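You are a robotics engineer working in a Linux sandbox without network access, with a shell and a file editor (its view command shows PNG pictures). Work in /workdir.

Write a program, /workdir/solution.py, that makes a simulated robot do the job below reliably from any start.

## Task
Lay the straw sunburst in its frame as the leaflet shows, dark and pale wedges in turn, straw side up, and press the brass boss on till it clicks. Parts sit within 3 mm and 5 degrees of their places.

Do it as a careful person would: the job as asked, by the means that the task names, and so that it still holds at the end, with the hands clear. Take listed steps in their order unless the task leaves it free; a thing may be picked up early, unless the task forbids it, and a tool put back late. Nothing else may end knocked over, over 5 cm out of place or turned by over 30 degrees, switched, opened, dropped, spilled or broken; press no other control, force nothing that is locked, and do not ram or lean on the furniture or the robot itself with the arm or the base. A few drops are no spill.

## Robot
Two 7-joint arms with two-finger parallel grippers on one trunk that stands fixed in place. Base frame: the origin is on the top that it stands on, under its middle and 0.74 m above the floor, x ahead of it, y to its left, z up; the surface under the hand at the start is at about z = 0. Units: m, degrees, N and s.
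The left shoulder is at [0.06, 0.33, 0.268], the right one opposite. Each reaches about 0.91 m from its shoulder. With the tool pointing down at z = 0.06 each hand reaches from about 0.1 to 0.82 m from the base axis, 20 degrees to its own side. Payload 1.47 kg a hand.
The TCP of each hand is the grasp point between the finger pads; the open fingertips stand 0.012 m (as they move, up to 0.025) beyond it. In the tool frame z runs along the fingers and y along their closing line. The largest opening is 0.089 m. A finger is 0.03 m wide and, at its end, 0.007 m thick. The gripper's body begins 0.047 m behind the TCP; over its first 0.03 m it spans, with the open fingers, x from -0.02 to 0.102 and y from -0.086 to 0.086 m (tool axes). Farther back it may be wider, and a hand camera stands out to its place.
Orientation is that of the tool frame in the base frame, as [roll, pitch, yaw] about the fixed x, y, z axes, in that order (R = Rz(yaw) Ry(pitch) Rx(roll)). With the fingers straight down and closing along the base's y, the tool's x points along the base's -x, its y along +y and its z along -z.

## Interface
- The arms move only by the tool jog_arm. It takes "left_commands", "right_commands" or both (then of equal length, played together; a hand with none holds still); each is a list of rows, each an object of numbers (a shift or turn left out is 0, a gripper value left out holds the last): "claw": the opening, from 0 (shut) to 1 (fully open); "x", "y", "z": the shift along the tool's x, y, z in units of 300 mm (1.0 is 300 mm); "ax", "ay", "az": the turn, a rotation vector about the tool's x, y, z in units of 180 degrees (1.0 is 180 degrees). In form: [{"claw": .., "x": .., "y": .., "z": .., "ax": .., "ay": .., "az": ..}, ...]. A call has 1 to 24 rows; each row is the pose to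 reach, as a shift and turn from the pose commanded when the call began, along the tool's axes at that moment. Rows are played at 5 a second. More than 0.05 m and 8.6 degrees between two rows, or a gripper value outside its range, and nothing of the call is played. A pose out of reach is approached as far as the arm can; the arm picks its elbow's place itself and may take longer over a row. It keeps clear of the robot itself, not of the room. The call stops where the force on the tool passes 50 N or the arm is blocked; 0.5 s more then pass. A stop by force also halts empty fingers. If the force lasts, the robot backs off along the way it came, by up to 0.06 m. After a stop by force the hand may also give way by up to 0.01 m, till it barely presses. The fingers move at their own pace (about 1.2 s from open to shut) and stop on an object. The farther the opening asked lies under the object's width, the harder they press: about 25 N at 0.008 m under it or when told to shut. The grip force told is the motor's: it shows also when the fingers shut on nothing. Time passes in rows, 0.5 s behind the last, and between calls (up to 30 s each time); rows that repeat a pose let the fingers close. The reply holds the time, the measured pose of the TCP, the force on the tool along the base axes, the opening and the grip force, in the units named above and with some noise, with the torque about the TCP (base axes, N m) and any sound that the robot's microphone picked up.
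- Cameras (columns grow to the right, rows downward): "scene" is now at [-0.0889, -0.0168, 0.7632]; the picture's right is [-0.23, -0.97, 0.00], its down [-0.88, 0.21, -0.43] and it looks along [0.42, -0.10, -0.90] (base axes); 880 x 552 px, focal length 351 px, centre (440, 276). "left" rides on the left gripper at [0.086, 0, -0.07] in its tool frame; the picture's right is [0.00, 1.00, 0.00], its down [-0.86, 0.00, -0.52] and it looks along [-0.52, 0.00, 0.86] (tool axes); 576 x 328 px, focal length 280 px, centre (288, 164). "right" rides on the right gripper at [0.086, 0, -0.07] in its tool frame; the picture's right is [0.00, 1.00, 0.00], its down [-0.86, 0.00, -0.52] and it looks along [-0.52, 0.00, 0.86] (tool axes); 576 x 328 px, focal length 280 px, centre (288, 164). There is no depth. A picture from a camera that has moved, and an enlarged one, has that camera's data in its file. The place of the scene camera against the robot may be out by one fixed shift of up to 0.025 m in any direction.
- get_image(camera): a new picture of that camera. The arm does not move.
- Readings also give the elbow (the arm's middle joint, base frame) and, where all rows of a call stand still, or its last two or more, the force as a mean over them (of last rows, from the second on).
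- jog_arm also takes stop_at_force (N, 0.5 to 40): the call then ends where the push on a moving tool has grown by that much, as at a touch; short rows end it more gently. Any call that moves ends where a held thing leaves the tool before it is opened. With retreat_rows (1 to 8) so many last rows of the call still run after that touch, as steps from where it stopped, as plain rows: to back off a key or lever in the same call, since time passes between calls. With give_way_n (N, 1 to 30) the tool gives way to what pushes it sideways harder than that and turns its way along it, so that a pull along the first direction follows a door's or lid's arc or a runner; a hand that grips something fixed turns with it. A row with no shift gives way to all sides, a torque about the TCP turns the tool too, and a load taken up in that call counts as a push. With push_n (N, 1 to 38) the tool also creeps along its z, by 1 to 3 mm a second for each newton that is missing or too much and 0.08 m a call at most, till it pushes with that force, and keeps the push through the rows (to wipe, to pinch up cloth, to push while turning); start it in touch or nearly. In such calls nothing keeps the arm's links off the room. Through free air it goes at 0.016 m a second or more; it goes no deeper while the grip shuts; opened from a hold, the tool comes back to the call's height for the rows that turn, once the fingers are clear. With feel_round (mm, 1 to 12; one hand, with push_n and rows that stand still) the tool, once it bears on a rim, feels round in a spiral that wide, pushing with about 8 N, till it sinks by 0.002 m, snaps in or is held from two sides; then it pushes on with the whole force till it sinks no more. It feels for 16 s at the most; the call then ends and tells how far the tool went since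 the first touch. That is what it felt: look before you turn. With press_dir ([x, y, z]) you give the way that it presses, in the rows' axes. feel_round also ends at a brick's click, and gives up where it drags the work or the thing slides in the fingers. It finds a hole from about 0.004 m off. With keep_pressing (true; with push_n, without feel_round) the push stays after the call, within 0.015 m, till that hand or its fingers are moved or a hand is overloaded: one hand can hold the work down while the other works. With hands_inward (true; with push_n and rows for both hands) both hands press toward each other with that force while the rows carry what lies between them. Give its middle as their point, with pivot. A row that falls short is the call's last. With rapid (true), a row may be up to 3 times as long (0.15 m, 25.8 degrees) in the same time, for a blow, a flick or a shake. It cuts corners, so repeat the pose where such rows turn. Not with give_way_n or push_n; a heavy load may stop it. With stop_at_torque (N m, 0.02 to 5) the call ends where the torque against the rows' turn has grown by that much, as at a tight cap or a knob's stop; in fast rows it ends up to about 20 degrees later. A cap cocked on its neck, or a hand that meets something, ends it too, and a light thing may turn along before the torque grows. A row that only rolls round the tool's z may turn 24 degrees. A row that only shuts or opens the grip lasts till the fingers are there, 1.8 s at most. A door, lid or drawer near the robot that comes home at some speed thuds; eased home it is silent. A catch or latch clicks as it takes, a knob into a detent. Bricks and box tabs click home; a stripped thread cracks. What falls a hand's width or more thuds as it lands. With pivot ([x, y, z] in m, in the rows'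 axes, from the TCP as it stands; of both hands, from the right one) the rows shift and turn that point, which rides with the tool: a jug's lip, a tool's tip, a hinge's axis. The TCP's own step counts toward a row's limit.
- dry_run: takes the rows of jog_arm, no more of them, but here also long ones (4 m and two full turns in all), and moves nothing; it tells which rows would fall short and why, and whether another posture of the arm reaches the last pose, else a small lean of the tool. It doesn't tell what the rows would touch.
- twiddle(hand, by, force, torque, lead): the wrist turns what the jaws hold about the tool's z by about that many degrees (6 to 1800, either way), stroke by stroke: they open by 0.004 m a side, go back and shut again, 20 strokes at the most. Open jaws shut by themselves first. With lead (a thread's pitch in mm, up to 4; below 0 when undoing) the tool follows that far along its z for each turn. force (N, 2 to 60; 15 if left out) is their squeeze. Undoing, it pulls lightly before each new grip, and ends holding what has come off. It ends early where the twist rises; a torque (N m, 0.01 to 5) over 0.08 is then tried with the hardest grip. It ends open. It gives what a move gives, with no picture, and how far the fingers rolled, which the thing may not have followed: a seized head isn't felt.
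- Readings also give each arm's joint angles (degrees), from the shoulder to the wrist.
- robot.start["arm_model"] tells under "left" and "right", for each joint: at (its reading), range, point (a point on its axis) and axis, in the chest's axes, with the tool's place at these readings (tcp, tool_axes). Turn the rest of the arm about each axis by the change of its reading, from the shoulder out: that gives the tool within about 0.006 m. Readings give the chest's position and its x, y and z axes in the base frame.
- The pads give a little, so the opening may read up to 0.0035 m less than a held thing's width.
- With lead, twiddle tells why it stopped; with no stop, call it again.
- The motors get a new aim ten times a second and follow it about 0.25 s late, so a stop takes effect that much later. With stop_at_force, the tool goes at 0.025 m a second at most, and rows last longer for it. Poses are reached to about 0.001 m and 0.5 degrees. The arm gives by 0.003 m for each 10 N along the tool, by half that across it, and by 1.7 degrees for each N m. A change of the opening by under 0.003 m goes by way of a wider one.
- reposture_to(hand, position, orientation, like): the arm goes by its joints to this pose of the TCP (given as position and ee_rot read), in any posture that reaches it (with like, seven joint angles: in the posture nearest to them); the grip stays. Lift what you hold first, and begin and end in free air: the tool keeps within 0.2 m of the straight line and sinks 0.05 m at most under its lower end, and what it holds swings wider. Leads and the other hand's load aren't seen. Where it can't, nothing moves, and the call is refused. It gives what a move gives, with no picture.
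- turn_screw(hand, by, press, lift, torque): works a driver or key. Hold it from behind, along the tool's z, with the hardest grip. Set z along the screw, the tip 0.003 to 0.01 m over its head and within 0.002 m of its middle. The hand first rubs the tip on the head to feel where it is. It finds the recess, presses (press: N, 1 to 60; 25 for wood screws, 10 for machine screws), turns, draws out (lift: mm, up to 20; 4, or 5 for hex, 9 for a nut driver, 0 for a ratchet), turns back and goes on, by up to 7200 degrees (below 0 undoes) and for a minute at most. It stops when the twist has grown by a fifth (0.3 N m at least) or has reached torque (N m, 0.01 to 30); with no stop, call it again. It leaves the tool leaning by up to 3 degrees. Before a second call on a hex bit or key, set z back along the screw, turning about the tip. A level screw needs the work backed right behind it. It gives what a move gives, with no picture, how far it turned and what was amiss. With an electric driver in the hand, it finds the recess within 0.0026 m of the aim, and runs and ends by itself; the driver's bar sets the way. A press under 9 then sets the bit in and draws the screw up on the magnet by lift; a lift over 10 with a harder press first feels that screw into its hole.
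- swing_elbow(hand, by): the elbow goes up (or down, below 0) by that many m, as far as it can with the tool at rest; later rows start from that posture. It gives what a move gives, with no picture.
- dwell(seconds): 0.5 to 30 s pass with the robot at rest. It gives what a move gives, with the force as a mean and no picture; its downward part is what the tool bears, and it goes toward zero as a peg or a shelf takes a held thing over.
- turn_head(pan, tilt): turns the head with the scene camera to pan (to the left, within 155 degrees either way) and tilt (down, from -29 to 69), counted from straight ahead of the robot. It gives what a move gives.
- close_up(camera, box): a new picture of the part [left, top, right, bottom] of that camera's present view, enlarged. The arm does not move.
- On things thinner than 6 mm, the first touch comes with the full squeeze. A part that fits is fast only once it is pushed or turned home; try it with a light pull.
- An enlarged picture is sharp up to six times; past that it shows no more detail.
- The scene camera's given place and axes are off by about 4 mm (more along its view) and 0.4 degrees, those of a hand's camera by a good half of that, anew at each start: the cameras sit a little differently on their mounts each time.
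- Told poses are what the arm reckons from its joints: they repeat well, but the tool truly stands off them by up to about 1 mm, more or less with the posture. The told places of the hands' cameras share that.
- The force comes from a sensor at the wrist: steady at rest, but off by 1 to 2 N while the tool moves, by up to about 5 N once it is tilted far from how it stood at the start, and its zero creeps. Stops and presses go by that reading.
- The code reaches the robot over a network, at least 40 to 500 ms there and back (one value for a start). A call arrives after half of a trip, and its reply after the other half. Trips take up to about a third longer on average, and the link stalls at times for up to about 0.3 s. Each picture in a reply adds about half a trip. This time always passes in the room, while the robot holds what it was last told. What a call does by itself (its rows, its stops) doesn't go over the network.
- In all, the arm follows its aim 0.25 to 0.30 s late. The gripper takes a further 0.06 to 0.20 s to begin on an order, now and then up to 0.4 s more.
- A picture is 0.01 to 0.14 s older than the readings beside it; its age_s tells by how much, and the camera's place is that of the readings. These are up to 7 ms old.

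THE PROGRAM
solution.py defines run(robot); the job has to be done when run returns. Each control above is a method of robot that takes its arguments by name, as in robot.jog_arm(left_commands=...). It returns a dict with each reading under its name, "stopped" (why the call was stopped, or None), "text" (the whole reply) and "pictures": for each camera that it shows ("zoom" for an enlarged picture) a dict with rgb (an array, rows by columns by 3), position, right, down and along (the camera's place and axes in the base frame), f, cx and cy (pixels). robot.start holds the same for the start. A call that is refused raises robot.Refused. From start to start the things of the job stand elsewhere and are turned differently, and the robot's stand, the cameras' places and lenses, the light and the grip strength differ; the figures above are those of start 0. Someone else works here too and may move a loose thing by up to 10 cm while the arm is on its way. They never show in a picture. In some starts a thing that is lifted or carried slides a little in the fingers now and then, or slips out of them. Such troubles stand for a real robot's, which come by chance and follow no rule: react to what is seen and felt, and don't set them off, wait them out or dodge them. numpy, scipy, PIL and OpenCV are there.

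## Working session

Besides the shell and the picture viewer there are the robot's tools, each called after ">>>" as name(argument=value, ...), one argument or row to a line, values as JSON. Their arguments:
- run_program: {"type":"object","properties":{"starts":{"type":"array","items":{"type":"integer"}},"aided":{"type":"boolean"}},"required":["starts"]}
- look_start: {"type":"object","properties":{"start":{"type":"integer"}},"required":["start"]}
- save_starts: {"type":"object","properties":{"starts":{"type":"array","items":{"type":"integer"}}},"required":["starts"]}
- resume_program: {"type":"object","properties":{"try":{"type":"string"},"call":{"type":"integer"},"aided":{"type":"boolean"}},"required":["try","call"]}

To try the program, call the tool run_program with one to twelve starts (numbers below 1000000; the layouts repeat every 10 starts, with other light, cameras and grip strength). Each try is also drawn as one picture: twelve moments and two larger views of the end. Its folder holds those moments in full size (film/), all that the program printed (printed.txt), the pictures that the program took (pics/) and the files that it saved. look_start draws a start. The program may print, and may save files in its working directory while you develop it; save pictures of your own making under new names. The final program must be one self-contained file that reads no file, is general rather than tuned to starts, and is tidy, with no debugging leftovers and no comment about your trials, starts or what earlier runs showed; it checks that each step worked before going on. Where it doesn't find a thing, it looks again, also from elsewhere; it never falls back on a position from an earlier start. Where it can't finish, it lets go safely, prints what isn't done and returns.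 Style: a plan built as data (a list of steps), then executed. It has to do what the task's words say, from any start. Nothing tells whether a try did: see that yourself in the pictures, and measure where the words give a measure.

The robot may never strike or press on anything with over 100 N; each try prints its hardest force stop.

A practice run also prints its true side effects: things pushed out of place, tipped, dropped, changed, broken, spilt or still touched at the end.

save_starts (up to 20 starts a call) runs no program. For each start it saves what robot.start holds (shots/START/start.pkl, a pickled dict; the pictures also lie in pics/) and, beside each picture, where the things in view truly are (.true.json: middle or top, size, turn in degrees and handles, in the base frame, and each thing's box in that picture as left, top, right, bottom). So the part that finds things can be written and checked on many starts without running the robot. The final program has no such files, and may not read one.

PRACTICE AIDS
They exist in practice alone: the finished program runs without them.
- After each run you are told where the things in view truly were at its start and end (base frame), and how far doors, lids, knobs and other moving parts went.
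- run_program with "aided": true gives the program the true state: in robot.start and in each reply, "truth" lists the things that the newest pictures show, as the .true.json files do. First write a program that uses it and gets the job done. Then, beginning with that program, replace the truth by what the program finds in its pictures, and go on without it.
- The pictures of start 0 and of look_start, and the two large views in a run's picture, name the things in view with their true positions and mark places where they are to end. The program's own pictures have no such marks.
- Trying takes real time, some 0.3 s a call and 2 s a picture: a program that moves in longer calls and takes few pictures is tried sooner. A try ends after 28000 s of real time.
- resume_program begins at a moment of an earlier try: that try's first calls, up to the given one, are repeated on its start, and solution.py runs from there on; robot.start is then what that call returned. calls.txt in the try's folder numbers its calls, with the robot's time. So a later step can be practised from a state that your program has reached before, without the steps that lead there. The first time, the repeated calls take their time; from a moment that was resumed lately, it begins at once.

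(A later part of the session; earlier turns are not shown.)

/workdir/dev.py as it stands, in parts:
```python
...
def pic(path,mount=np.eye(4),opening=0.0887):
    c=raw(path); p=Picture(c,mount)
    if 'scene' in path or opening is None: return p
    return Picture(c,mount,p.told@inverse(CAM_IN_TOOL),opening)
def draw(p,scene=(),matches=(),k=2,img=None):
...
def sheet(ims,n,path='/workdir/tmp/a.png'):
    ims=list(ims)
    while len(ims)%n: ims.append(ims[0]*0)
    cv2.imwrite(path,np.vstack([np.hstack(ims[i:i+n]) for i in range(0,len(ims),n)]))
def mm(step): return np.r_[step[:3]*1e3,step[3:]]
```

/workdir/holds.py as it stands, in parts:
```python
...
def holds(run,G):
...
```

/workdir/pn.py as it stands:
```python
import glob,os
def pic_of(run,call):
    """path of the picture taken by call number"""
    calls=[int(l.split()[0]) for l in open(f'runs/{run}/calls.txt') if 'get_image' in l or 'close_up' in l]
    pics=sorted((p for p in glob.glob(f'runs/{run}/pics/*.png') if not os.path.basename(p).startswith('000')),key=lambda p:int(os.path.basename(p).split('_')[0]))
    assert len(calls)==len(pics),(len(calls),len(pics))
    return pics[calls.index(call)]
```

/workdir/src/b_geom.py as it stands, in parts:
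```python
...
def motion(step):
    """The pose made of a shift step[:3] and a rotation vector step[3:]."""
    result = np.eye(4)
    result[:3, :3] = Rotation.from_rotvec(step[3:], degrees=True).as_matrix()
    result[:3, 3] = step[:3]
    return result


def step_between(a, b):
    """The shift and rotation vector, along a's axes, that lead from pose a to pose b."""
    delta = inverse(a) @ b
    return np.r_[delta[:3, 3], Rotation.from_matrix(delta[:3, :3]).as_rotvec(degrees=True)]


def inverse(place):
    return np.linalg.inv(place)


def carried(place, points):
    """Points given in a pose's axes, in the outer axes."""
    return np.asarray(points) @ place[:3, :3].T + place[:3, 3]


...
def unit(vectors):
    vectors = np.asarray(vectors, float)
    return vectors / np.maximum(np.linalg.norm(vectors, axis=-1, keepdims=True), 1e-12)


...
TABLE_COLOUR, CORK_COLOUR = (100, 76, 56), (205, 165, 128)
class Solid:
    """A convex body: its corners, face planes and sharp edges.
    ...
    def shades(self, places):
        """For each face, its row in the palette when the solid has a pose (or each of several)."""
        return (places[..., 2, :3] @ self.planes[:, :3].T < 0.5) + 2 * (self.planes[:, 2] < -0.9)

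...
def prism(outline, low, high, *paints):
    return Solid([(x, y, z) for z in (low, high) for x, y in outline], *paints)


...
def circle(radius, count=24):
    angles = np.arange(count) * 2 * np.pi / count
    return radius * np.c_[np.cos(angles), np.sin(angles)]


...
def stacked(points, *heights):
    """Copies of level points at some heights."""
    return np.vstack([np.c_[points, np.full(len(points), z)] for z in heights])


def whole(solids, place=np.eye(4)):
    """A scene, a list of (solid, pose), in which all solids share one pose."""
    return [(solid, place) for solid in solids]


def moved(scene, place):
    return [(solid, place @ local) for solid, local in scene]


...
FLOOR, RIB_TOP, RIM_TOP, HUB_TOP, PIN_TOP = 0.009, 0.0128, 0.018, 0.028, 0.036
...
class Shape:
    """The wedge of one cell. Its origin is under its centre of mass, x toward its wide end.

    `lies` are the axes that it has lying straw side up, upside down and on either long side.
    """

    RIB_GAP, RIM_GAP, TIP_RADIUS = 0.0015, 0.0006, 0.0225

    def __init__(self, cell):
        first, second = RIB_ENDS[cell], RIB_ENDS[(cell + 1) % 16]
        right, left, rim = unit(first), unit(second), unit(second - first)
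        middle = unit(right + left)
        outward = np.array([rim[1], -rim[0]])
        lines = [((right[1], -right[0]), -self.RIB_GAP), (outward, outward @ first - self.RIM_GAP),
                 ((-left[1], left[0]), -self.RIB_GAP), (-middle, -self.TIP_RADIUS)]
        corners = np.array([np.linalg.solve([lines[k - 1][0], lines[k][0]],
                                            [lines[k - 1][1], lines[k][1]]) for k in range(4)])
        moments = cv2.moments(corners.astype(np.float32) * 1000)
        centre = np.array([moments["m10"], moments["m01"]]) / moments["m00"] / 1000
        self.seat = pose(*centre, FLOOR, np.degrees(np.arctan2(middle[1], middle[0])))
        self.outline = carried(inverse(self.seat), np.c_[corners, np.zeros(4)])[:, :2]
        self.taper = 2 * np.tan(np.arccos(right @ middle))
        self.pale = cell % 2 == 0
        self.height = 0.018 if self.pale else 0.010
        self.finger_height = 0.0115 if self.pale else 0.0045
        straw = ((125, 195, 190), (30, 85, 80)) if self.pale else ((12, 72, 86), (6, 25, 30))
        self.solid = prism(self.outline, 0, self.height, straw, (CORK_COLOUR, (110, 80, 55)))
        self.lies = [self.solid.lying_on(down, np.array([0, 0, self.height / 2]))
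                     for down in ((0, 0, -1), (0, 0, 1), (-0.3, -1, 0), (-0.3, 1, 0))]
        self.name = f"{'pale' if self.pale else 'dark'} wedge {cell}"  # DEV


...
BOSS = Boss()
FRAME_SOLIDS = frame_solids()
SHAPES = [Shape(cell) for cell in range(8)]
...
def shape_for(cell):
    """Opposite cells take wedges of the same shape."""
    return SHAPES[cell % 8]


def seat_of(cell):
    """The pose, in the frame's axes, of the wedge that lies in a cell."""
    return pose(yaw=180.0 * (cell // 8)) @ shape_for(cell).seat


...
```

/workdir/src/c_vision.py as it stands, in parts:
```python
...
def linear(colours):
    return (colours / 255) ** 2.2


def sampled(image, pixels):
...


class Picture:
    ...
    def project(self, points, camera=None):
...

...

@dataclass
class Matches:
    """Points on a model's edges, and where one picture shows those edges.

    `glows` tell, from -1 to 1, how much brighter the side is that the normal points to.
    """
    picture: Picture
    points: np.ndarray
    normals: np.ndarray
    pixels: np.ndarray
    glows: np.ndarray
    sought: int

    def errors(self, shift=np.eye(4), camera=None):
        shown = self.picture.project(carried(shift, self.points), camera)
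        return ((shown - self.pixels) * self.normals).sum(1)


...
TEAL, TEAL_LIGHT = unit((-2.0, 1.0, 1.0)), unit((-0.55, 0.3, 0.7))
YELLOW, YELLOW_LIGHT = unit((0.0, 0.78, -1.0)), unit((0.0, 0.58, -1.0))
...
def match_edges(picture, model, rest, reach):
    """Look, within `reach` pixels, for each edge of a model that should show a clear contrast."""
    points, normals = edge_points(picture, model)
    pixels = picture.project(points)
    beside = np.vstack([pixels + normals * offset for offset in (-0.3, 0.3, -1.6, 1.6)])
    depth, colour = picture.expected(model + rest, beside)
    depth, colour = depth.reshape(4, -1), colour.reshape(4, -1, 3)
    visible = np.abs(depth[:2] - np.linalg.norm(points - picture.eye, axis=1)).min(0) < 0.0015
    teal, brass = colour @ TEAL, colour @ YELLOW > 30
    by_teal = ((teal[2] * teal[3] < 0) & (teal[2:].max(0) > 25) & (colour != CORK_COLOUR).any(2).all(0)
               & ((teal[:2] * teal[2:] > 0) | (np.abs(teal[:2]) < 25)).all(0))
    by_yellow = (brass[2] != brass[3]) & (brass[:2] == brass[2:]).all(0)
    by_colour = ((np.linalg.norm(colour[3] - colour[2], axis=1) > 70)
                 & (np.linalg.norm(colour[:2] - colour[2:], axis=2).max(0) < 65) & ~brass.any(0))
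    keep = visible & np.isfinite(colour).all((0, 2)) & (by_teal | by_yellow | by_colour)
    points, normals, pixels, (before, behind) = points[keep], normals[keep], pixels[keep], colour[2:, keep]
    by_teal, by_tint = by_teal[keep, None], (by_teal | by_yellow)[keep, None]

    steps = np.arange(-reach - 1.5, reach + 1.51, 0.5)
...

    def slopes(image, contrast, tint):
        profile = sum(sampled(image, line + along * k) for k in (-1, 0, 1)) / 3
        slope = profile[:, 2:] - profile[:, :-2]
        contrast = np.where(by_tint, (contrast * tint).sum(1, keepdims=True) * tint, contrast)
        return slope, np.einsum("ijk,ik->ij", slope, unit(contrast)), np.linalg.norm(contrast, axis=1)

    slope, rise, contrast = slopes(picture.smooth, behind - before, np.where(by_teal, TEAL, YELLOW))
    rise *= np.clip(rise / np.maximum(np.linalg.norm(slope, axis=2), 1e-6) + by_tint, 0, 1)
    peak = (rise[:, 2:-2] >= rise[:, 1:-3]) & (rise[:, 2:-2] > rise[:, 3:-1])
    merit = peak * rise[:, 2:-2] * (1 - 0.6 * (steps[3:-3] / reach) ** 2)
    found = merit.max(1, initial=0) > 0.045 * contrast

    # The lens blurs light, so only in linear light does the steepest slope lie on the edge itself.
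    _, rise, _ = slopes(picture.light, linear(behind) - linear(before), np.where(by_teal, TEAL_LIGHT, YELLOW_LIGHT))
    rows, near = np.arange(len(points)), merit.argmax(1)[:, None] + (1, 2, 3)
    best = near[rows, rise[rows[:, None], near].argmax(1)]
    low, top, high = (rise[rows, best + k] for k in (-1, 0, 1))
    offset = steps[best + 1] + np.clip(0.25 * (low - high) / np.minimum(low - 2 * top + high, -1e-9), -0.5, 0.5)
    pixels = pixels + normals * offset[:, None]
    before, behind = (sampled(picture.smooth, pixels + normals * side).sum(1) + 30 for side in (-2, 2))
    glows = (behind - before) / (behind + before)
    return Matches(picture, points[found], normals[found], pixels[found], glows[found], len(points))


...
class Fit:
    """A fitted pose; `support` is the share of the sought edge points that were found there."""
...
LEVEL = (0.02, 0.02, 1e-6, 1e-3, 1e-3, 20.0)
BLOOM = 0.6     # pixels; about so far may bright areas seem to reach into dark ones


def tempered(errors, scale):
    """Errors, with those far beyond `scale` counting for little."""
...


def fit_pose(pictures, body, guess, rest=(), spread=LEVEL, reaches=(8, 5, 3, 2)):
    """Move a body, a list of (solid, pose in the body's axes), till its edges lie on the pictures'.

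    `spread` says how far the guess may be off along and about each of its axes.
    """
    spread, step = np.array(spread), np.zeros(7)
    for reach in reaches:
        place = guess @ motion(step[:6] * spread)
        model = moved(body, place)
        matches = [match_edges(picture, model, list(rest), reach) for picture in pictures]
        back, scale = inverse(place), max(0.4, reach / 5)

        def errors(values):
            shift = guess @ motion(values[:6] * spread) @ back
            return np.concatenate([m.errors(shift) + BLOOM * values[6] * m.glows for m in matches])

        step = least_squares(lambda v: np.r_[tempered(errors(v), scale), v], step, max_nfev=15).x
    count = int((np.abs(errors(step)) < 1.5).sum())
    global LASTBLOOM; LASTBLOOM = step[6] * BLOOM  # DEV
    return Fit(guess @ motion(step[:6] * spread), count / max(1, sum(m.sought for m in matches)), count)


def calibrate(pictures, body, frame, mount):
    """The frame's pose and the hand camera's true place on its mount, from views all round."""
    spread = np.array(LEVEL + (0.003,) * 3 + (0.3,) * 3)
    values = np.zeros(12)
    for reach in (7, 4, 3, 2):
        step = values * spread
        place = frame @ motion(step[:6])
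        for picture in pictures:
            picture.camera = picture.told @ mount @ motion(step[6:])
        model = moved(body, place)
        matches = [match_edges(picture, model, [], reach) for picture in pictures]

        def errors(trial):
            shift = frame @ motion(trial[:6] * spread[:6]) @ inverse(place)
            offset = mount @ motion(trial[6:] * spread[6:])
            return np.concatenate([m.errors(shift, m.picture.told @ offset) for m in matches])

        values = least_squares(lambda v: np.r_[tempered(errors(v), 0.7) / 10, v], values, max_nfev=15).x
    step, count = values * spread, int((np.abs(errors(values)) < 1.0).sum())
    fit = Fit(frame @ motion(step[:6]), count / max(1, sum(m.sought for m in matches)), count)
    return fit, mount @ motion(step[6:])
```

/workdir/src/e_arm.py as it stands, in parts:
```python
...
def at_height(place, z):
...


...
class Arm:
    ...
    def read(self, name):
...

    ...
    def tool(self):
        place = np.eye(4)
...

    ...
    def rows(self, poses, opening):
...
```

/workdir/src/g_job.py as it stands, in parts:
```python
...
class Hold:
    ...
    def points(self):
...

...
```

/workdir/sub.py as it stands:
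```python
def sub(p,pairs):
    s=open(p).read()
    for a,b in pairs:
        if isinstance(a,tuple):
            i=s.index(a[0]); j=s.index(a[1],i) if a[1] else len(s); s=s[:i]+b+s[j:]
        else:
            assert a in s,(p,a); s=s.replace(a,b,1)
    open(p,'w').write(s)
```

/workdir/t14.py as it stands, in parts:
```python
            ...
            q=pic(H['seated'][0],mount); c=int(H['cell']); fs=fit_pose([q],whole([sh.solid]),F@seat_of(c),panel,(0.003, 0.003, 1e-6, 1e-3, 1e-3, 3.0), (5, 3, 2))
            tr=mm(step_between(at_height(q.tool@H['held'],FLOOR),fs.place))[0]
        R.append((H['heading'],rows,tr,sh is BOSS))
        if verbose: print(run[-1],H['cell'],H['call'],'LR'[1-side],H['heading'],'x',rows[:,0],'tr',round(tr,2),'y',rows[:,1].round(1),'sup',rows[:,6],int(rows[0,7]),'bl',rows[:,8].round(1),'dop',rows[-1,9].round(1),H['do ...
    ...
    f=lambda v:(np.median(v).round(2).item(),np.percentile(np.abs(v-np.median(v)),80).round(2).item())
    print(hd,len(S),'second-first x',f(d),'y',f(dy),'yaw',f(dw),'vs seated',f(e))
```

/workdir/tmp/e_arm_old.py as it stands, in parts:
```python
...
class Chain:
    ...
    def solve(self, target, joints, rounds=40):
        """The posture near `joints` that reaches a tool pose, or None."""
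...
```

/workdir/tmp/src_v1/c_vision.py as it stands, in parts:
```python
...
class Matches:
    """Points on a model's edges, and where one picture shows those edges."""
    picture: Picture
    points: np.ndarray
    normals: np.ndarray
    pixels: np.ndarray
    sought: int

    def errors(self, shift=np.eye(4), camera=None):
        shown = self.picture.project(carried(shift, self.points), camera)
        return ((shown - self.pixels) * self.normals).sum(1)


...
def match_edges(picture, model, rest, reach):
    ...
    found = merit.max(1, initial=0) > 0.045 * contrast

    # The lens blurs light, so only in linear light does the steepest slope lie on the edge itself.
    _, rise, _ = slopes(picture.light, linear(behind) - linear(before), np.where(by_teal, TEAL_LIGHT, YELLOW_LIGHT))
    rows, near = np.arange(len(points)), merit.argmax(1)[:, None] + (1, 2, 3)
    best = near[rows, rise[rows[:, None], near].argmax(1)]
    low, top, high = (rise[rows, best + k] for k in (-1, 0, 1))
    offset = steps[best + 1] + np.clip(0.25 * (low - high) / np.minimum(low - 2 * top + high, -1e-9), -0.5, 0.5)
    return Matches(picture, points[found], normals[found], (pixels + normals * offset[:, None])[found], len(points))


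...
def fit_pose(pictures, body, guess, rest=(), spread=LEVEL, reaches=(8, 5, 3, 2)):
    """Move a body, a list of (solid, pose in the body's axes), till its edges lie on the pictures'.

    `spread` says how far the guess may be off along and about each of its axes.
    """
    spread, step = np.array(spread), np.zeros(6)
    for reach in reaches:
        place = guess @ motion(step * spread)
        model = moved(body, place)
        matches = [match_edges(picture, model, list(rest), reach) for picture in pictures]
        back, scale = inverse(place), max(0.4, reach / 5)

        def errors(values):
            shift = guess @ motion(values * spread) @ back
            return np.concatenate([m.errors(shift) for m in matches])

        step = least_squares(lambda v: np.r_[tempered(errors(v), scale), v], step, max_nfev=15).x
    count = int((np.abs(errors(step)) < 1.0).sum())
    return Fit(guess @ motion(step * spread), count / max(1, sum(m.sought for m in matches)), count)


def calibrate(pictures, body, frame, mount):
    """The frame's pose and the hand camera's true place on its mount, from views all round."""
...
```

View /workdir/tmp/a.png

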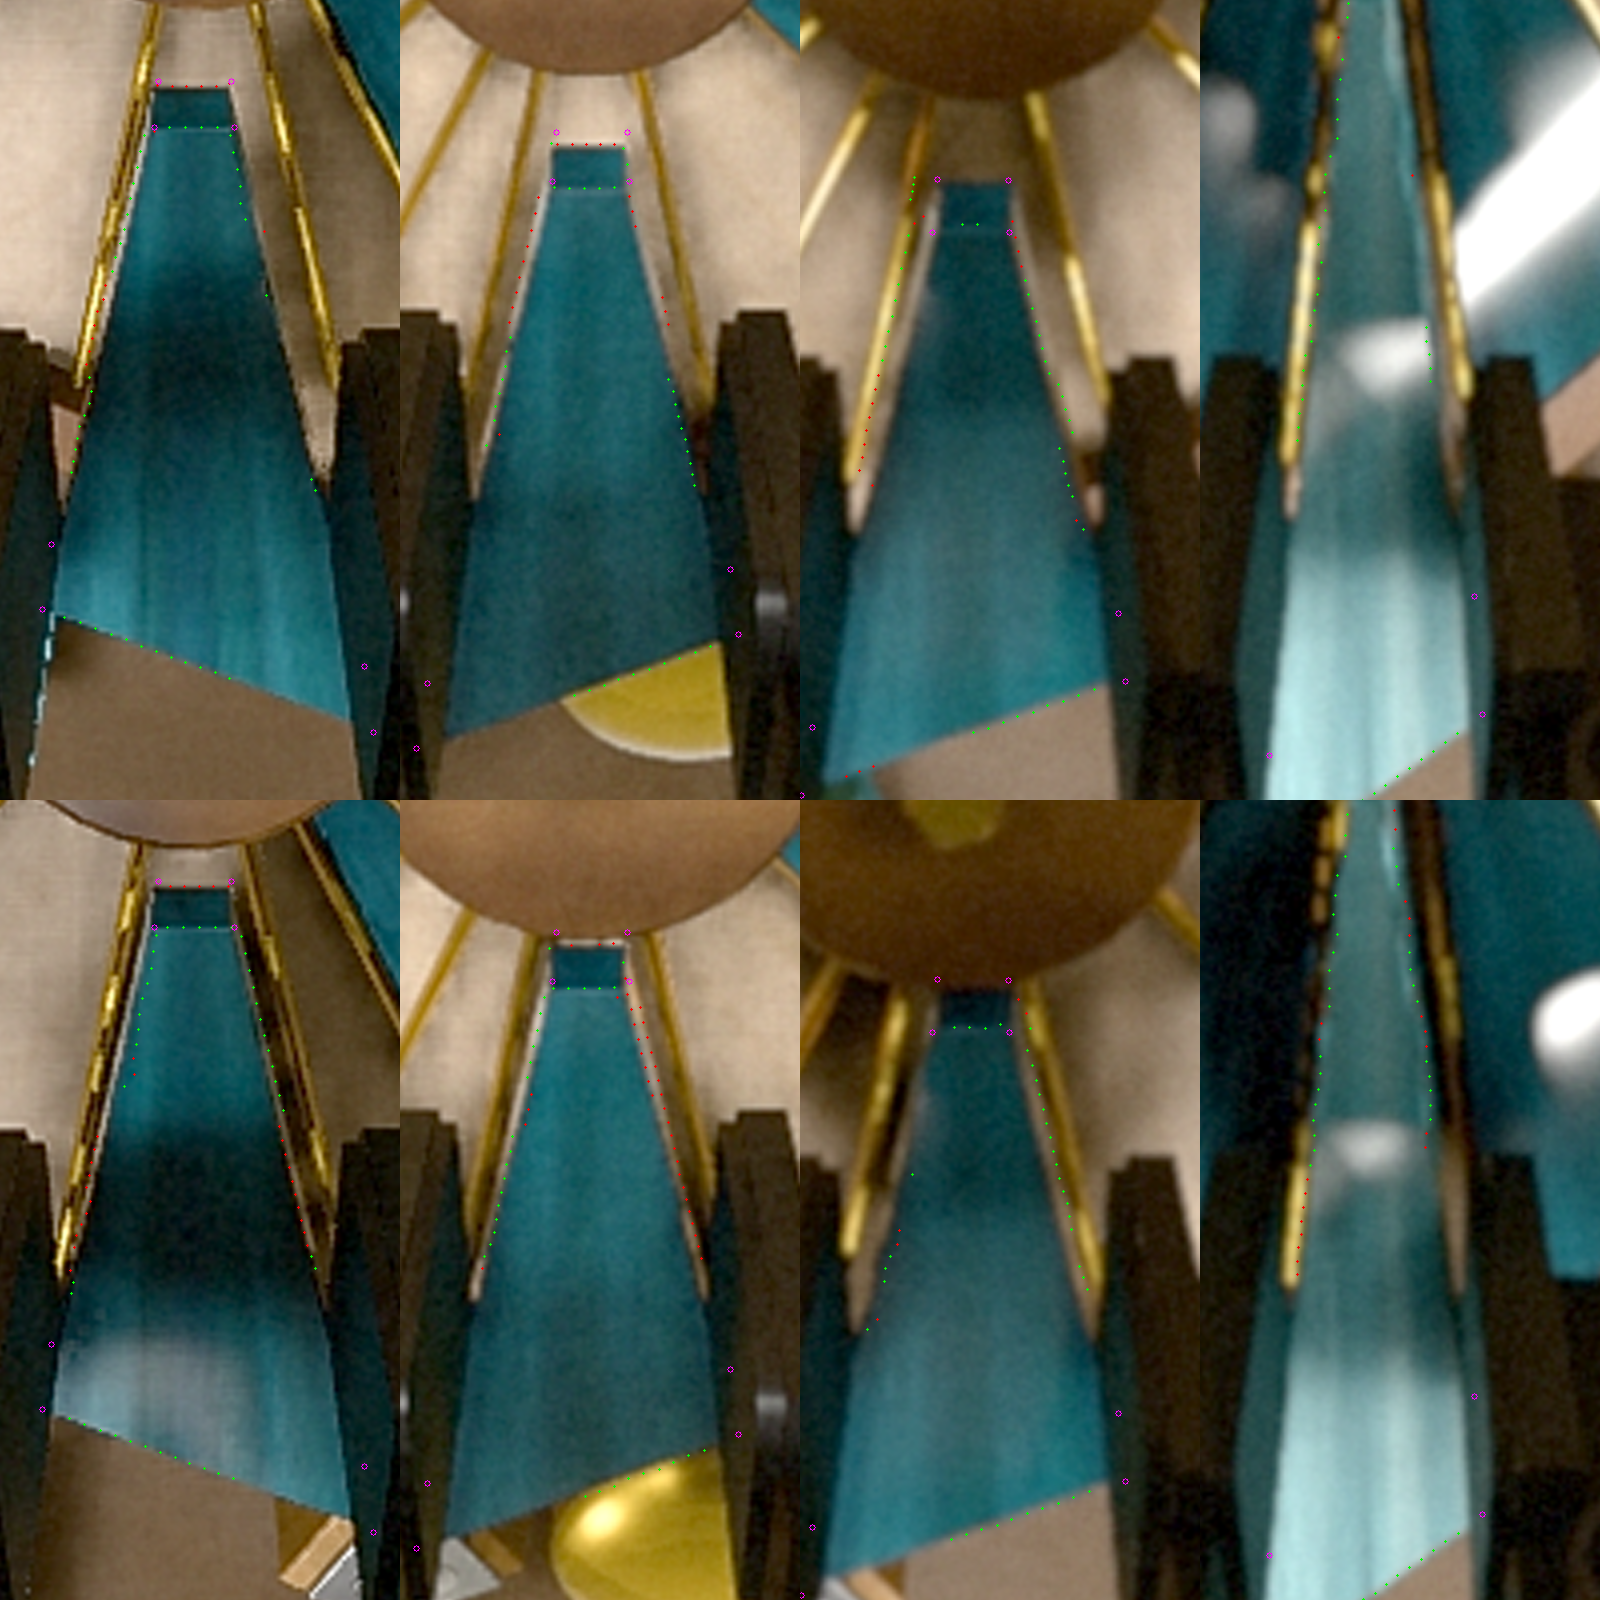

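```bash
cd /workdir && python - <<'E'
from sub import sub
sub('src/c_vision.py',[("    glows: np.ndarray\n",""),
('''"""Points on a model's edges, and where one picture shows those edges.

    `glows` tell, from -1 to 1, how much brighter the side is that the normal points to.
    """''','''"""Points on a model's edges, and where one picture shows those edges."""'''),
(("    pixels = pixels + normals * offset[:, None]\n","\n\n@dataclass\nclass Fit"),"""    return Matches(picture, points[found], normals[found], (pixels + normals * offset[:, None])[found], len(points))
"""),
(("    spread, step = np.array(spread), np.zeros(7)","def calibrate"),'''    spread, step = np.array(spread), np.zeros(6)
    for reach in reaches:
        place = guess @ motion(step * spread)
        model = moved(body, place)
        matches = [match_edges(picture, model, list(rest), reach) for picture in pictures]
        back, scale = inverse(place), max(0.4, reach / 5)

        def errors(values):
            shift = guess @ motion(values * spread) @ back
            return np.concatenate([m.errors(shift) for m in matches])

        step = least_squares(lambda v: np.r_[tempered(errors(v), scale), v], step, max_nfev=15).x
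    count = int((np.abs(errors(step)) < 1.5).sum())
    return Fit(guess @ motion(step * spread), count / max(1, sum(m.sought for m in matches)), count)


'''),
("BLOOM = 0.6     # pixels; about so far may bright areas seem to reach into dark ones\n","")])
sub('src/b_geom.py',[("2 * (self.planes[:, 2] < -0.9)","2 * (self.planes[:, 2] < -0.3)"),
("((12, 72, 86), (6, 25, 30))","((12, 72, 86), (14, 48, 52))"),
("    RIB_GAP, RIM_GAP, TIP_RADIUS = 0.0015, 0.0006, 0.0225\n","    RIB_GAP, RIM_GAP, TIP_RADIUS = 0.0015, 0.0006, 0.0225\n    CORK_INSET, CORK_THICKNESS = 0.0006, 0.0012\n"),
(("        corners = np.array([np.linalg.solve","        moments ="),"""        corners, cork = (np.array([np.linalg.solve([a, b], [far_a - inset, far_b - inset])
                                   for (a, far_a), (b, far_b) in zip(lines[-1:] + lines, lines)])
                         for inset in (0.0, self.CORK_INSET))
"""),
("        self.outline = carried(inverse(self.seat), np.c_[corners, np.zeros(4)])[:, :2]\n","        self.outline, cork = (carried(inverse(self.seat), stacked(points, 0))[:, :2] for points in (corners, cork))\n"),
("        self.solid = prism(self.outline, 0, self.height, straw, (CORK_COLOUR, (110, 80, 55)))\n",
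"""        self.solid = Solid(np.vstack([stacked(cork, 0), stacked(self.outline, self.CORK_THICKNESS, self.height)]),
                           straw, (CORK_COLOUR, (110, 80, 55)))
"""),
])
sub('t14.py',[("LASTBLOOM","0"),("R.append((H['heading'],rows,tr,sh is BOSS))","R.append((H['heading'],rows,tr,sh is BOSS,fs.support if H['seated'] else np.nan))"),
("    print(hd,len(S)","    A=np.array([r[1][1] for r in S if abs(r[1][1,9])<.3]); print('  dev from anchor x,y,yaw',f(A[:,0]),f(A[:,1]),f(A[:,5]),'support pct',np.percentile(np.concatenate([r[1][:2,6] for r in S]),[0,5,20,50]),'seated',np.nanpercentile([r[4] for r in S],[0,5,20,50]))\n    print(hd,len(S)")])
E
export OMP_NUM_THREADS=1
python -c "
from dev import *
print([len(s.solid.planes) for s in SHAPES],[len(s.solid.edges) for s in SHAPES]); print(SHAPES[1].lies[2])"
(python t14.py 0 "(.003,.001,.0001,.1,.1,3.)" v > tmp/o2 & python t14.py 0 "(.002,.0002,.0001,.1,.1,.3)" > tmp/o4; wait); grep -E ' 180 |boss|anchor|second' tmp/o2 | sed 's/bl \[[^]]*\]//' | cut -c1-170; cat tmp/o4
```

```text
[10, 10, 10, 10, 10, 10, 10, 10] [20, 20, 20, 20, 20, 20, 20, 20]
[[ 0.98  0.    0.22 -0.  ]
 [-0.22  0.    0.98 -0.02]
 [ 0.   -1.    0.    0.01]
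 [ 0.    0.    0.    1.  ]]
1 7 180 L 0 x [-0.14 -0.14] tr 0.27 y [0.2 0.3] sup [0.87 0.94] 101  dop 0.0 [0.59]
1 boss 665 R 120 x [-1.11 -1.11 -1.27] tr nan y [-0.1 -0.1 -0. ] sup [0.82 0.77 0.84] 79  dop 0.0 []
2 11 218 L 180 x [0.7  1.33 2.14] tr 4.25 y [0.  0.  0.1] sup [0.12 0.5  0.18] 1  dop -1.2 [-1.56]
2 9 275 R 180 x [-0.23 -0.14 -0.21 -1.03] tr nan y [-0.5  0.2 -0.2 -0.1] sup [0.79 0.78 0.95 0.57] 22  dop -0.4 [2.08, 7.2]
2 9 327 R 180 x [3.04 2.23 2.38] tr 3.2 y [0.4 0.2 0.1] sup [1.   1.   0.82] 29  dop -0.8 [-1.24]
2 boss 694 R 150 x [-1.04 -1.04 -1.06] tr nan y [-0.   0.   0.1] sup [0.63 0.66 0.6 ] 61  dop 0.0 []
3 15 101 R 180 x [1.51 0.83 1.55 1.05] tr nan y [-0.8  0.2 -0.2 -0.2] sup [0.95 0.9  0.96 0.88] 19  dop 0.0 [7.9]
3 13 173 R 180 x [-0.3  -0.06] tr -0.02 y [-0.6 -0.4] sup [0.98 0.93] 57  dop 0.0 [0.28]
3 9 345 R 180 x [ 0.18 -0.18  0.53  0.02] tr 1.7 y [ 0.1 -0.1  0.  -0.1] sup [0.81 1.   0.95 0.94] 21  dop 0.0 [5.45, 0.36]
3 3 392 R 180 x [-0.11  0.14  0.04  3.98] tr nan y [-0.1 -0.2 -0.2 -0.6] sup [0.97 0.96 1.   0.85] 56  dop 0.0 [5.78]
3 5 478 L 180 x [-0.66 -0.2 ] tr 0.9 y [-0.3 -0. ] sup [0.84 0.84] 49  dop 0.0 [0.7]
3 boss 752 R 225 x [-0.44 -0.45 -1.09] tr nan y [-0.4 -0.4 -0.3] sup [0.87 0.79 0.64] 86  dop 0.0 []
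5 15 75 L 180 x [ 1.1   0.43  0.76 -0.12] tr 3.61 y [-0.   0.4  0.3  0.1] sup [0.7  0.81 0.28 0.67] 35  dop -0.9 [3.97, 6.5, 0.71]
5 7 193 R 180 x [-0.57  0.1  -0.   -0.73] tr nan y [-0.6 -0.7 -0.8 -0.8] sup [0.82 0.89 0.74 0.62] 36  dop 0.0 [9.22, 9.53, 11.04]
5 9 332 R 180 x [-0.49 -0.5  -1.18] tr nan y [-0.2 -0.  -1. ] sup [0.73 0.57 0.76] 53  dop 0.0 [10.46]
5 9 366 R 180 x [0.07 0.18 0.17] tr 1.29 y [-0.1  0.2  0.2] sup [0.95 1.   1.  ] 19  dop 0.0 [-1.3]
5 0 474 R 180 x [0.76 0.74] tr 1.05 y [-0.  -0.1] sup [1.   0.98] 101  dop 0.0 [0.23]
5 6 650 R 180 x [ 0.78 -0.85 -0.68] tr nan y [-0.3  0.6  0.9] sup [0.64 0.74 0.56] 51  dop 0.0 [9.49]
  dev from anchor x,y,yaw (-0.16, 0.61) (0.06, 0.26) (0.01, 0.23) support pct [0.55 0.75 0.85 0.91] seated [0.71 0.81 0.94 1.  ]
0 62 second-first x (-0.03, 0.12) y (0.0, 0.09) yaw (-0.02, 0.15) vs seated (-0.3, 1.0)
  dev from anchor x,y,yaw (-0.06, 0.79) (-0.05, 0.4) (0.04, 1.44) support pct [0.12 0.52 0.73 0.87] seated [0.64 0.72 0.87 0.92]
180 14 second-first x (0.04, 0.72) y (0.17, 0.49) yaw (-0.04, 1.28) vs seated (-1.11, 1.04)
  dev from anchor x,y,yaw (-0.15, 0.62) (0.05, 0.19) (0.01, 0.17) support pct [0.53 0.73 0.83 0.92] seated [0.71 0.81 0.94 1.  ]
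0 62 second-first x (-0.04, 0.12) y (0.01, 0.08) yaw (-0.02, 0.1) vs seated (-0.29, 0.99)
  dev from anchor x,y,yaw (-0.03, 0.61) (-0.03, 0.17) (0.0, 0.21) support pct [0.22 0.39 0.65 0.88] seated [0.64 0.72 0.87 0.92]
180 14 second-first x (0.0, 0.56) y (0.03, 0.08) yaw (-0.01, 0.09) vs seated (-1.09, 1.94)
```

```bash
cd /workdir && python - <<'E'
from sub import sub
sub('src/c_vision.py',[("visible = np.abs(depth[:2] - np.linalg.norm(points - picture.eye, axis=1)).min(0) < 0.0015","visible = depth[:2].max(0) > np.linalg.norm(points - picture.eye, axis=1) - 0.0015")])
sub('t14.py',[("tr=mm(step_between(at_height(q.tool@H['held'],FLOOR),fs.place))[0]","tr=mm(step_between(at_height(q.tool@H['held'],FLOOR),fs.place))[0]; SE.append((sh.pale,H['heading'],*mm(step_between(F@seat_of(c),fs.place))[[0,1,5]],fs.support,fs.count,tr-rows[-1,0]))"),("R=[]","R=[];SE=[]")])
open('t14.py','a').write("""
SE=np.array(SE)
for pale in (0,1):
    A=SE[(SE[:,0]==pale)&(SE[:,1]==0)]; print('seated pale',pale,'mean',A[:,2:].mean(0),'sd',A[:,2:].std(0))
""")
E
export OMP_NUM_THREADS=1
(python t14.py 0 "(.003,.001,.0001,.1,.1,3.)" v > tmp/o2 & python t14.py 0 "(.002,.0003,.0001,.1,.1,.4)" > tmp/o4; wait); grep -E ' 180 |boss|anchor|second' tmp/o2 | sed 's/bl \[[^]]*\]//' | cut -c1-170; cat tmp/o4
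```

```text
1 7 180 L 0 x [-0.14 -0.14] tr 0.27 y [0.2 0.3] sup [0.87 0.94] 101  dop 0.0 [0.59]
1 boss 665 R 120 x [-1.12 -1.11 -1.27] tr nan y [-0.1 -0.1 -0. ] sup [0.8  0.72 0.79] 83  dop 0.0 []
2 11 218 L 180 x [ 4.95 -1.08  5.28] tr 4.24 y [ 0.2  1.3 -0.3] sup [0.81 0.57 0.81] 42  dop -1.2 [-1.56]
2 9 275 R 180 x [ 0.14 -0.3  -0.2   1.44] tr nan y [-0.1 -0.8  0.  -0.4] sup [0.91 0.88 0.56 0.68] 75  dop -0.4 [2.08, 7.2]
2 9 327 R 180 x [3.18 2.18 3.17] tr 3.17 y [-0.2 -0.5 -0.4] sup [0.83 0.9  0.83] 69  dop -0.8 [-1.24]
2 boss 694 R 150 x [-1.04 -1.05 -1.06] tr nan y [-0.   0.   0.1] sup [0.59 0.62 0.57] 61  dop 0.0 []
3 15 101 R 180 x [1.65 1.96 2.44 0.84] tr nan y [-1.3 -1.1 -0.8  0.7] sup [0.81 0.68 0.93 0.65] 52  dop 0.0 [7.9]
3 13 173 R 180 x [-0.29 -0.04] tr -0.35 y [-0.7 -0.7] sup [0.99 0.98] 131  dop 0.0 [0.28]
3 9 345 R 180 x [ 0.54 -0.33  0.46 -0.03] tr 1.71 y [-0.5 -1.  -0.4 -0. ] sup [0.87 0.72 0.88 0.69] 75  dop 0.0 [5.45, 0.36]
3 3 392 R 180 x [-0.24  0.08 -0.03 -0.44] tr nan y [-0.  -0.1 -0.2 -0.4] sup [0.95 0.96 0.99 0.79] 125  dop 0.0 [5.78]
3 5 478 L 180 x [-0.78 -0.07] tr 0.99 y [0.3 0.2] sup [0.87 0.88] 84  dop 0.0 [0.7]
3 boss 752 R 225 x [-0.44 -0.45 -1.09] tr nan y [-0.4 -0.4 -0.3] sup [0.83 0.76 0.63] 86  dop 0.0 []
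5 15 75 L 180 x [1.23 1.72 4.68 4.78] tr 3.64 y [-0.3 -0.9  0.1 -0.3] sup [0.75 0.79 0.68 0.77] 58  dop -0.9 [3.97, 6.5, 0.71]
5 7 193 R 180 x [-0.63  0.23 -1.6   2.78] tr nan y [-0.5 -0.7 -1.2 -0.3] sup [0.81 0.58 0.62 0.72] 55  dop 0.0 [9.22, 9.53, 11.04]
5 9 332 R 180 x [-0.47 -0.44 -0.59] tr nan y [-0.1  0.1 -1. ] sup [0.69 0.65 0.81] 61  dop 0.0 [10.46]
5 9 366 R 180 x [ 0.08 -0.34  0.06] tr 1.28 y [-0.1 -1.  -0.4] sup [0.82 0.9  0.8 ] 74  dop 0.0 [-1.3]
5 0 474 R 180 x [0.75 0.73] tr 1.07 y [-0.1 -0.1] sup [1.   0.97] 110  dop 0.0 [0.23]
5 6 650 R 180 x [0.63 0.62 0.72] tr nan y [-0.2 -0.2  0.1] sup [0.73 0.77 0.56] 109  dop 0.0 [9.49]
  dev from anchor x,y,yaw (-0.19, 0.59) (0.06, 0.25) (0.01, 0.23) support pct [0.38 0.73 0.85 0.92] seated [0.71 0.81 0.94 1.  ]
0 62 second-first x (-0.03, 0.15) y (0.0, 0.1) yaw (-0.02, 0.16) vs seated (-0.3, 0.98)
  dev from anchor x,y,yaw (-0.04, 0.66) (-0.72, 0.61) (-0.25, 0.9) support pct [0.57 0.6  0.72 0.83] seated [0.68 0.74 0.88 0.92]
180 14 second-first x (0.0, 0.87) y (-0.09, 0.5) yaw (-0.05, 0.62) vs seated (-0.16, 1.26)
  dev from anchor x,y,yaw (-0.18, 0.58) (0.06, 0.23) (0.02, 0.21) support pct [0.25 0.7  0.85 0.92] seated [0.71 0.81 0.94 1.  ]
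0 62 second-first x (-0.04, 0.13) y (-0.0, 0.09) yaw (-0.01, 0.12) vs seated (-0.29, 0.98)
  dev from anchor x,y,yaw (-0.05, 0.59) (-0.1, 0.55) (0.07, 0.39) support pct [0.54 0.59 0.72 0.84] seated [0.68 0.74 0.88 0.92]
180 14 second-first x (-0.04, 0.77) y (0.02, 0.46) yaw (-0.03, 0.21) vs seated (-0.51, 1.11)
seated pale 0 mean [ 0.69  0.06 -0.06  0.96 82.33  0.91] sd [ 0.98  0.37  0.23  0.07 19.69  1.05]
seated pale 1 mean [-0.15  0.09 -0.01  0.97 84.77 -0.08] sd [ 0.41  0.26  0.17  0.07 27.41  0.48]
```

```bash
cd /workdir && cat > t15.py <<'E'
exec(open('dev.py').read())
from holds import holds
ims=[]
for run,call,k in (('017_start2',275,1),('017_start3',101,0),('017_start5',193,1),('017_start2',218,1)):
    H=[h for h in holds(run,globals()) if h['call']==call][0]
    side=int('left' in H['pics'][0][0]); mount,F,_=H['arms'][side]; sh=H['shape']
    panel=moved(whole(FRAME_SOLIDS)+[(shape_for(c).solid,seat_of(c)) for c in H['laid']],F)
    path,op,call=H['pics'][k]
    p=pic(path,mount,op); guess=p.tool@H['held']
    f=fit_pose([p],whole([sh.solid]),guess,panel,(.003,.001,.0001,.1,.1,3.)); print(mm(step_between(guess,f.place)),f.support,f.count)
    m=match_edges(p,[(sh.solid,f.place)],panel,3)
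    p.rgb=np.clip(p.rgb**.7*255**.3*1.1,0,255)
    im=draw(p,[],[m],k=4)
    for q in p.project(carried(f.place,sh.solid.corners)): cv2.circle(im,tuple((q*4).astype(int).tolist()),3,(255,0,255),1)
    ims.append(im[440:1140,950:1350])
n=0
for H in holds('017_start1',globals())+holds('017_start5',globals()):
    if H['seated'] and not H['shape'].pale and H['heading']==0 and n<4:
        side=int('left' in H['pics'][0][0]); mount,F,_=H['arms'][side]; sh=H['shape']
        panel=moved(whole(FRAME_SOLIDS)+[(shape_for(c).solid,seat_of(c)) for c in H['laid']],F)
        q=pic(H['seated'][0],mount); c=int(H['cell']); f=fit_pose([q],whole([sh.solid]),F@seat_of(c),panel,(0.003, 0.003, 1e-6, 1e-3, 1e-3, 3.0), (5, 3, 2))
        s=mm(step_between(F@seat_of(c),f.place))
        if s[0]<1: continue
        print(s,H['seated'][1]); n+=1
        m=match_edges(q,[(sh.solid,f.place)],panel,3); q.rgb=np.clip(q.rgb**.7*255**.3*1.1,0,255)
        im=draw(q,[],[m],k=4)
        for a in q.project(carried(f.place,sh.solid.corners)): cv2.circle(im,tuple((a*4).astype(int).tolist()),3,(255,0,255),1)
        ims.append(im[100:800,950:1350])
sheet(ims,4)
E
python t15.py
```

```text
[-0.3  -0.76 -0.    0.    0.01  1.06] 0.875 70
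[ 1.65 -1.28 -0.01 -0.    0.01 -1.4 ] 0.8125 52
[ 0.23 -0.74  0.   -0.   -0.   -1.89] 0.576271186440678 34
[-1.08  1.33  0.    0.   -0.    0.4 ] 0.5689655172413793 33
[ 2.49 -0.14 -0.    0.    0.   -0.5 ] [ 0.23 -0.03 -0.   -0.   -0.   -0.03]
[ 1.7  -0.04 -0.    0.   -0.   -0.13] [ 0.53  0.09 -0.   -0.   -0.   -0.12]
```

View /workdir/tmp/a.png

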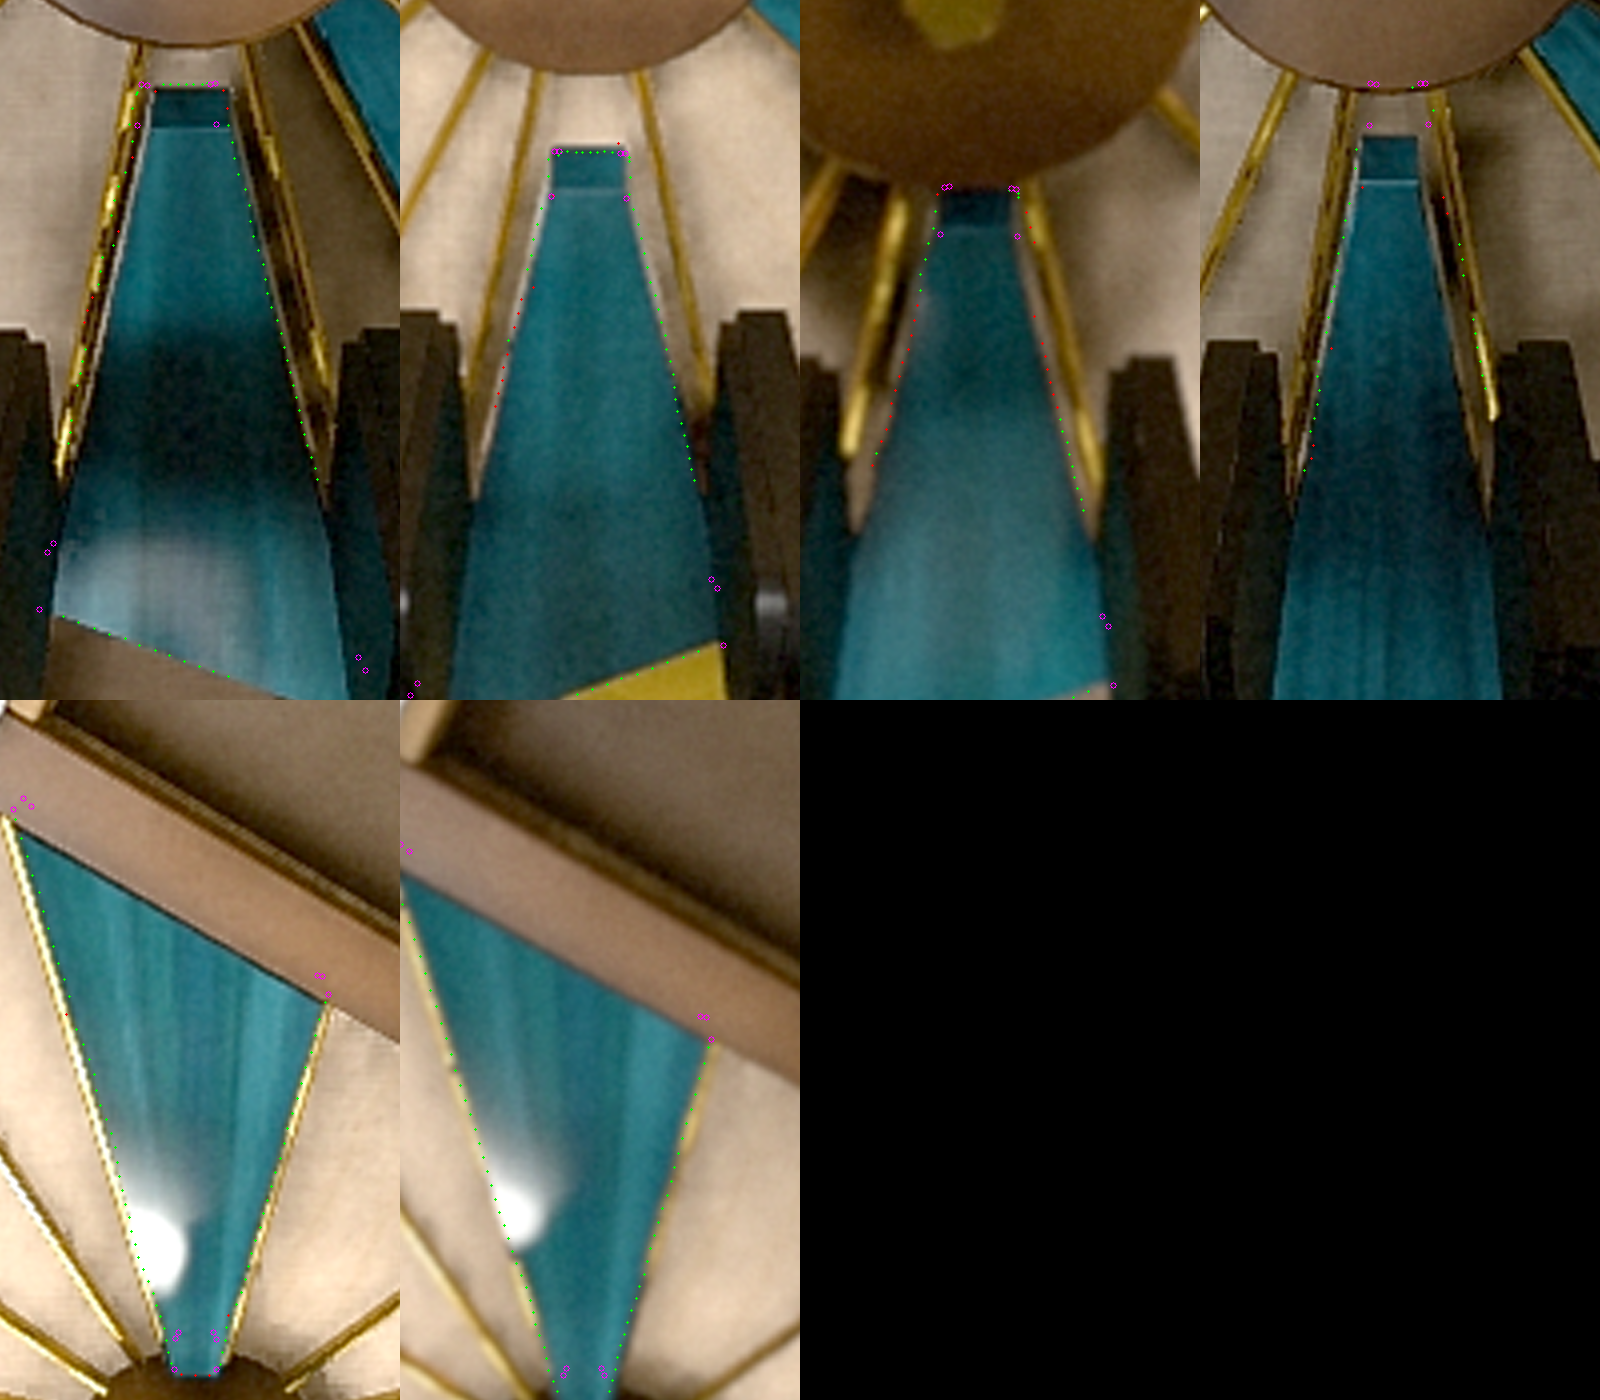

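```bash
cd /workdir && python - <<'E'
from sub import sub
sub('src/c_vision.py',[("(np.abs(teal[:2]) < 25)).all(0))","(np.abs(teal[:2] - 5) < 30)).all(0))"),
(("    def slopes(image, contrast, tint):","    rise *= np.clip"),'''    def profiles(image):
        return sum(sampled(image, line + along * k) for k in (-1, 0, 1)) / 3

    def slopes(profile, contrast, tint):
        slope = profile[:, 2:] - profile[:, :-2]
        contrast = np.where(by_tint, (contrast * tint).sum(1, keepdims=True) * tint, contrast)
        return slope, np.einsum("ijk,ik->ij", slope, unit(contrast)), np.linalg.norm(contrast, axis=1)

    # At the border of straw, changes among the other colours, or within the straw, don't count.
    profile = profiles(picture.smooth)
    profile = np.where(by_teal[..., None], np.clip(profile @ TEAL, -15, 30)[..., None] * TEAL, profile)
    slope, rise, contrast = slopes(profile, behind - before, np.where(by_teal, TEAL, YELLOW))
'''),
("_, rise, _ = slopes(picture.light, linear(behind) - linear(before), np.where(by_teal, TEAL_LIGHT, YELLOW_LIGHT))",
"""tint = np.where(by_teal, TEAL_LIGHT, YELLOW_LIGHT)
    _, rise, _ = slopes(profiles(picture.light), linear(behind) - linear(before), tint)""")])
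E
export OMP_NUM_THREADS=1
(python t14.py 0 "(.003,.001,.0001,.1,.1,3.)" v > tmp/o2 & python t14.py 0 "(.003,.0003,.0001,.1,.1,.4)" > tmp/o4; wait); grep -E ' 180 |anchor|second' tmp/o2 | sed 's/bl \[[^]]*\]//' | cut -c1-170; cat tmp/o4
```

```text
1 7 180 L 0 x [-0.14 -0.03] tr 0.37 y [0.2 0.3] sup [0.84 0.95] 123  dop 0.0 [0.59]
2 11 218 L 180 x [4.91 4.25 4.17] tr 4.04 y [-0.   0.6 -0.3] sup [0.79 0.69 0.8 ] 63  dop -1.2 [-1.56]
2 9 275 R 180 x [ 0.34 -0.24 -0.25  2.07] tr nan y [-0.1 -0.5 -0.4 -0.1] sup [0.98 0.64 0.72 0.75] 111  dop -0.4 [2.08, 7.2]
2 9 327 R 180 x [3.15 2.19 3.16] tr 3.39 y [-0.2 -0.1 -0.3] sup [0.82 0.75 0.8 ] 94  dop -0.8 [-1.24]
3 15 101 R 180 x [1.58 0.87 2.17 0.85] tr nan y [-1.3 -1.1 -1.  -0. ] sup [0.78 0.72 0.92 0.68] 60  dop 0.0 [7.9]
3 13 173 R 180 x [-0.36 -0.13] tr -0.3 y [-0.6 -0.7] sup [0.97 0.99] 163  dop 0.0 [0.28]
3 9 345 R 180 x [ 0.48 -0.19  0.06 -0.02] tr 1.63 y [-0.4 -0.2 -0.4 -0.4] sup [0.93 0.73 0.91 0.73] 114  dop 0.0 [5.45, 0.36]
3 3 392 R 180 x [-0.37 -0.12 -0.16 -0.78] tr nan y [-0.1 -0.1 -0.2 -0.4] sup [0.93 0.98 0.98 0.82] 158  dop 0.0 [5.78]
3 5 478 L 180 x [-2.19 -0.21] tr 1.11 y [-0.2  0.1] sup [0.82 0.89] 140  dop 0.0 [0.7]
5 15 75 L 180 x [1.23 1.68 3.74 4.8 ] tr 3.49 y [-0.2 -0.3  1.2 -0. ] sup [0.73 0.79 0.61 0.73] 74  dop -0.9 [3.97, 6.5, 0.71]
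5 7 193 R 180 x [-0.62  0.13 -0.78  1.18] tr nan y [ 0.3 -0.8  0.7 -0.8] sup [0.6  0.56 0.59 0.7 ] 56  dop 0.0 [9.22, 9.53, 11.04]
5 9 332 R 180 x [-0.48 -0.46 -0.46] tr nan y [-0.1  0.1 -0.2] sup [0.75 0.74 0.79] 88  dop 0.0 [10.46]
5 9 366 R 180 x [0.07 0.17 0.11] tr 1.35 y [-0.2  0.  -0.1] sup [0.87 0.78 0.83] 105  dop 0.0 [-1.3]
5 0 474 R 180 x [0.75 0.73] tr 1.07 y [-0.1 -0.1] sup [1.   0.97] 110  dop 0.0 [0.23]
5 6 650 R 180 x [0.54 0.52 0.68] tr nan y [-0.2 -0.1  0.1] sup [0.77 0.74 0.72] 114  dop 0.0 [9.49]
  dev from anchor x,y,yaw (-0.21, 0.6) (0.06, 0.25) (0.01, 0.23) support pct [0.29 0.73 0.84 0.92] seated [0.53 0.72 0.9  0.99]
0 62 second-first x (-0.03, 0.15) y (0.0, 0.09) yaw (-0.01, 0.16) vs seated (-0.13, 0.82)
  dev from anchor x,y,yaw (-0.12, 0.64) (-0.11, 0.54) (-0.16, 0.8) support pct [0.56 0.61 0.73 0.78] seated [0.66 0.75 0.92 0.93]
180 14 second-first x (0.0, 0.73) y (0.09, 0.29) yaw (0.06, 0.59) vs seated (-0.28, 1.24)
  dev from anchor x,y,yaw (-0.21, 0.59) (0.06, 0.23) (0.01, 0.19) support pct [0.56 0.7  0.83 0.92] seated [0.53 0.72 0.9  0.99]
0 62 second-first x (-0.04, 0.15) y (0.0, 0.07) yaw (-0.01, 0.13) vs seated (-0.13, 0.81)
  dev from anchor x,y,yaw (-0.08, 0.8) (-0.1, 0.18) (-0.01, 0.35) support pct [0.56 0.59 0.69 0.8 ] seated [0.66 0.75 0.92 0.93]
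180 14 second-first x (0.03, 0.92) y (0.07, 0.12) yaw (0.02, 0.17) vs seated (-0.29, 1.19)
seated pale 0 mean [ 0.18  0.11  0.02  0.9  93.19  0.41] sd [ 0.88  0.35  0.13  0.13 23.5   0.96]
seated pale 1 mean [-0.17  0.09 -0.    0.97 84.58 -0.1 ] sd [ 0.41  0.26  0.17  0.07 27.46  0.48]
```

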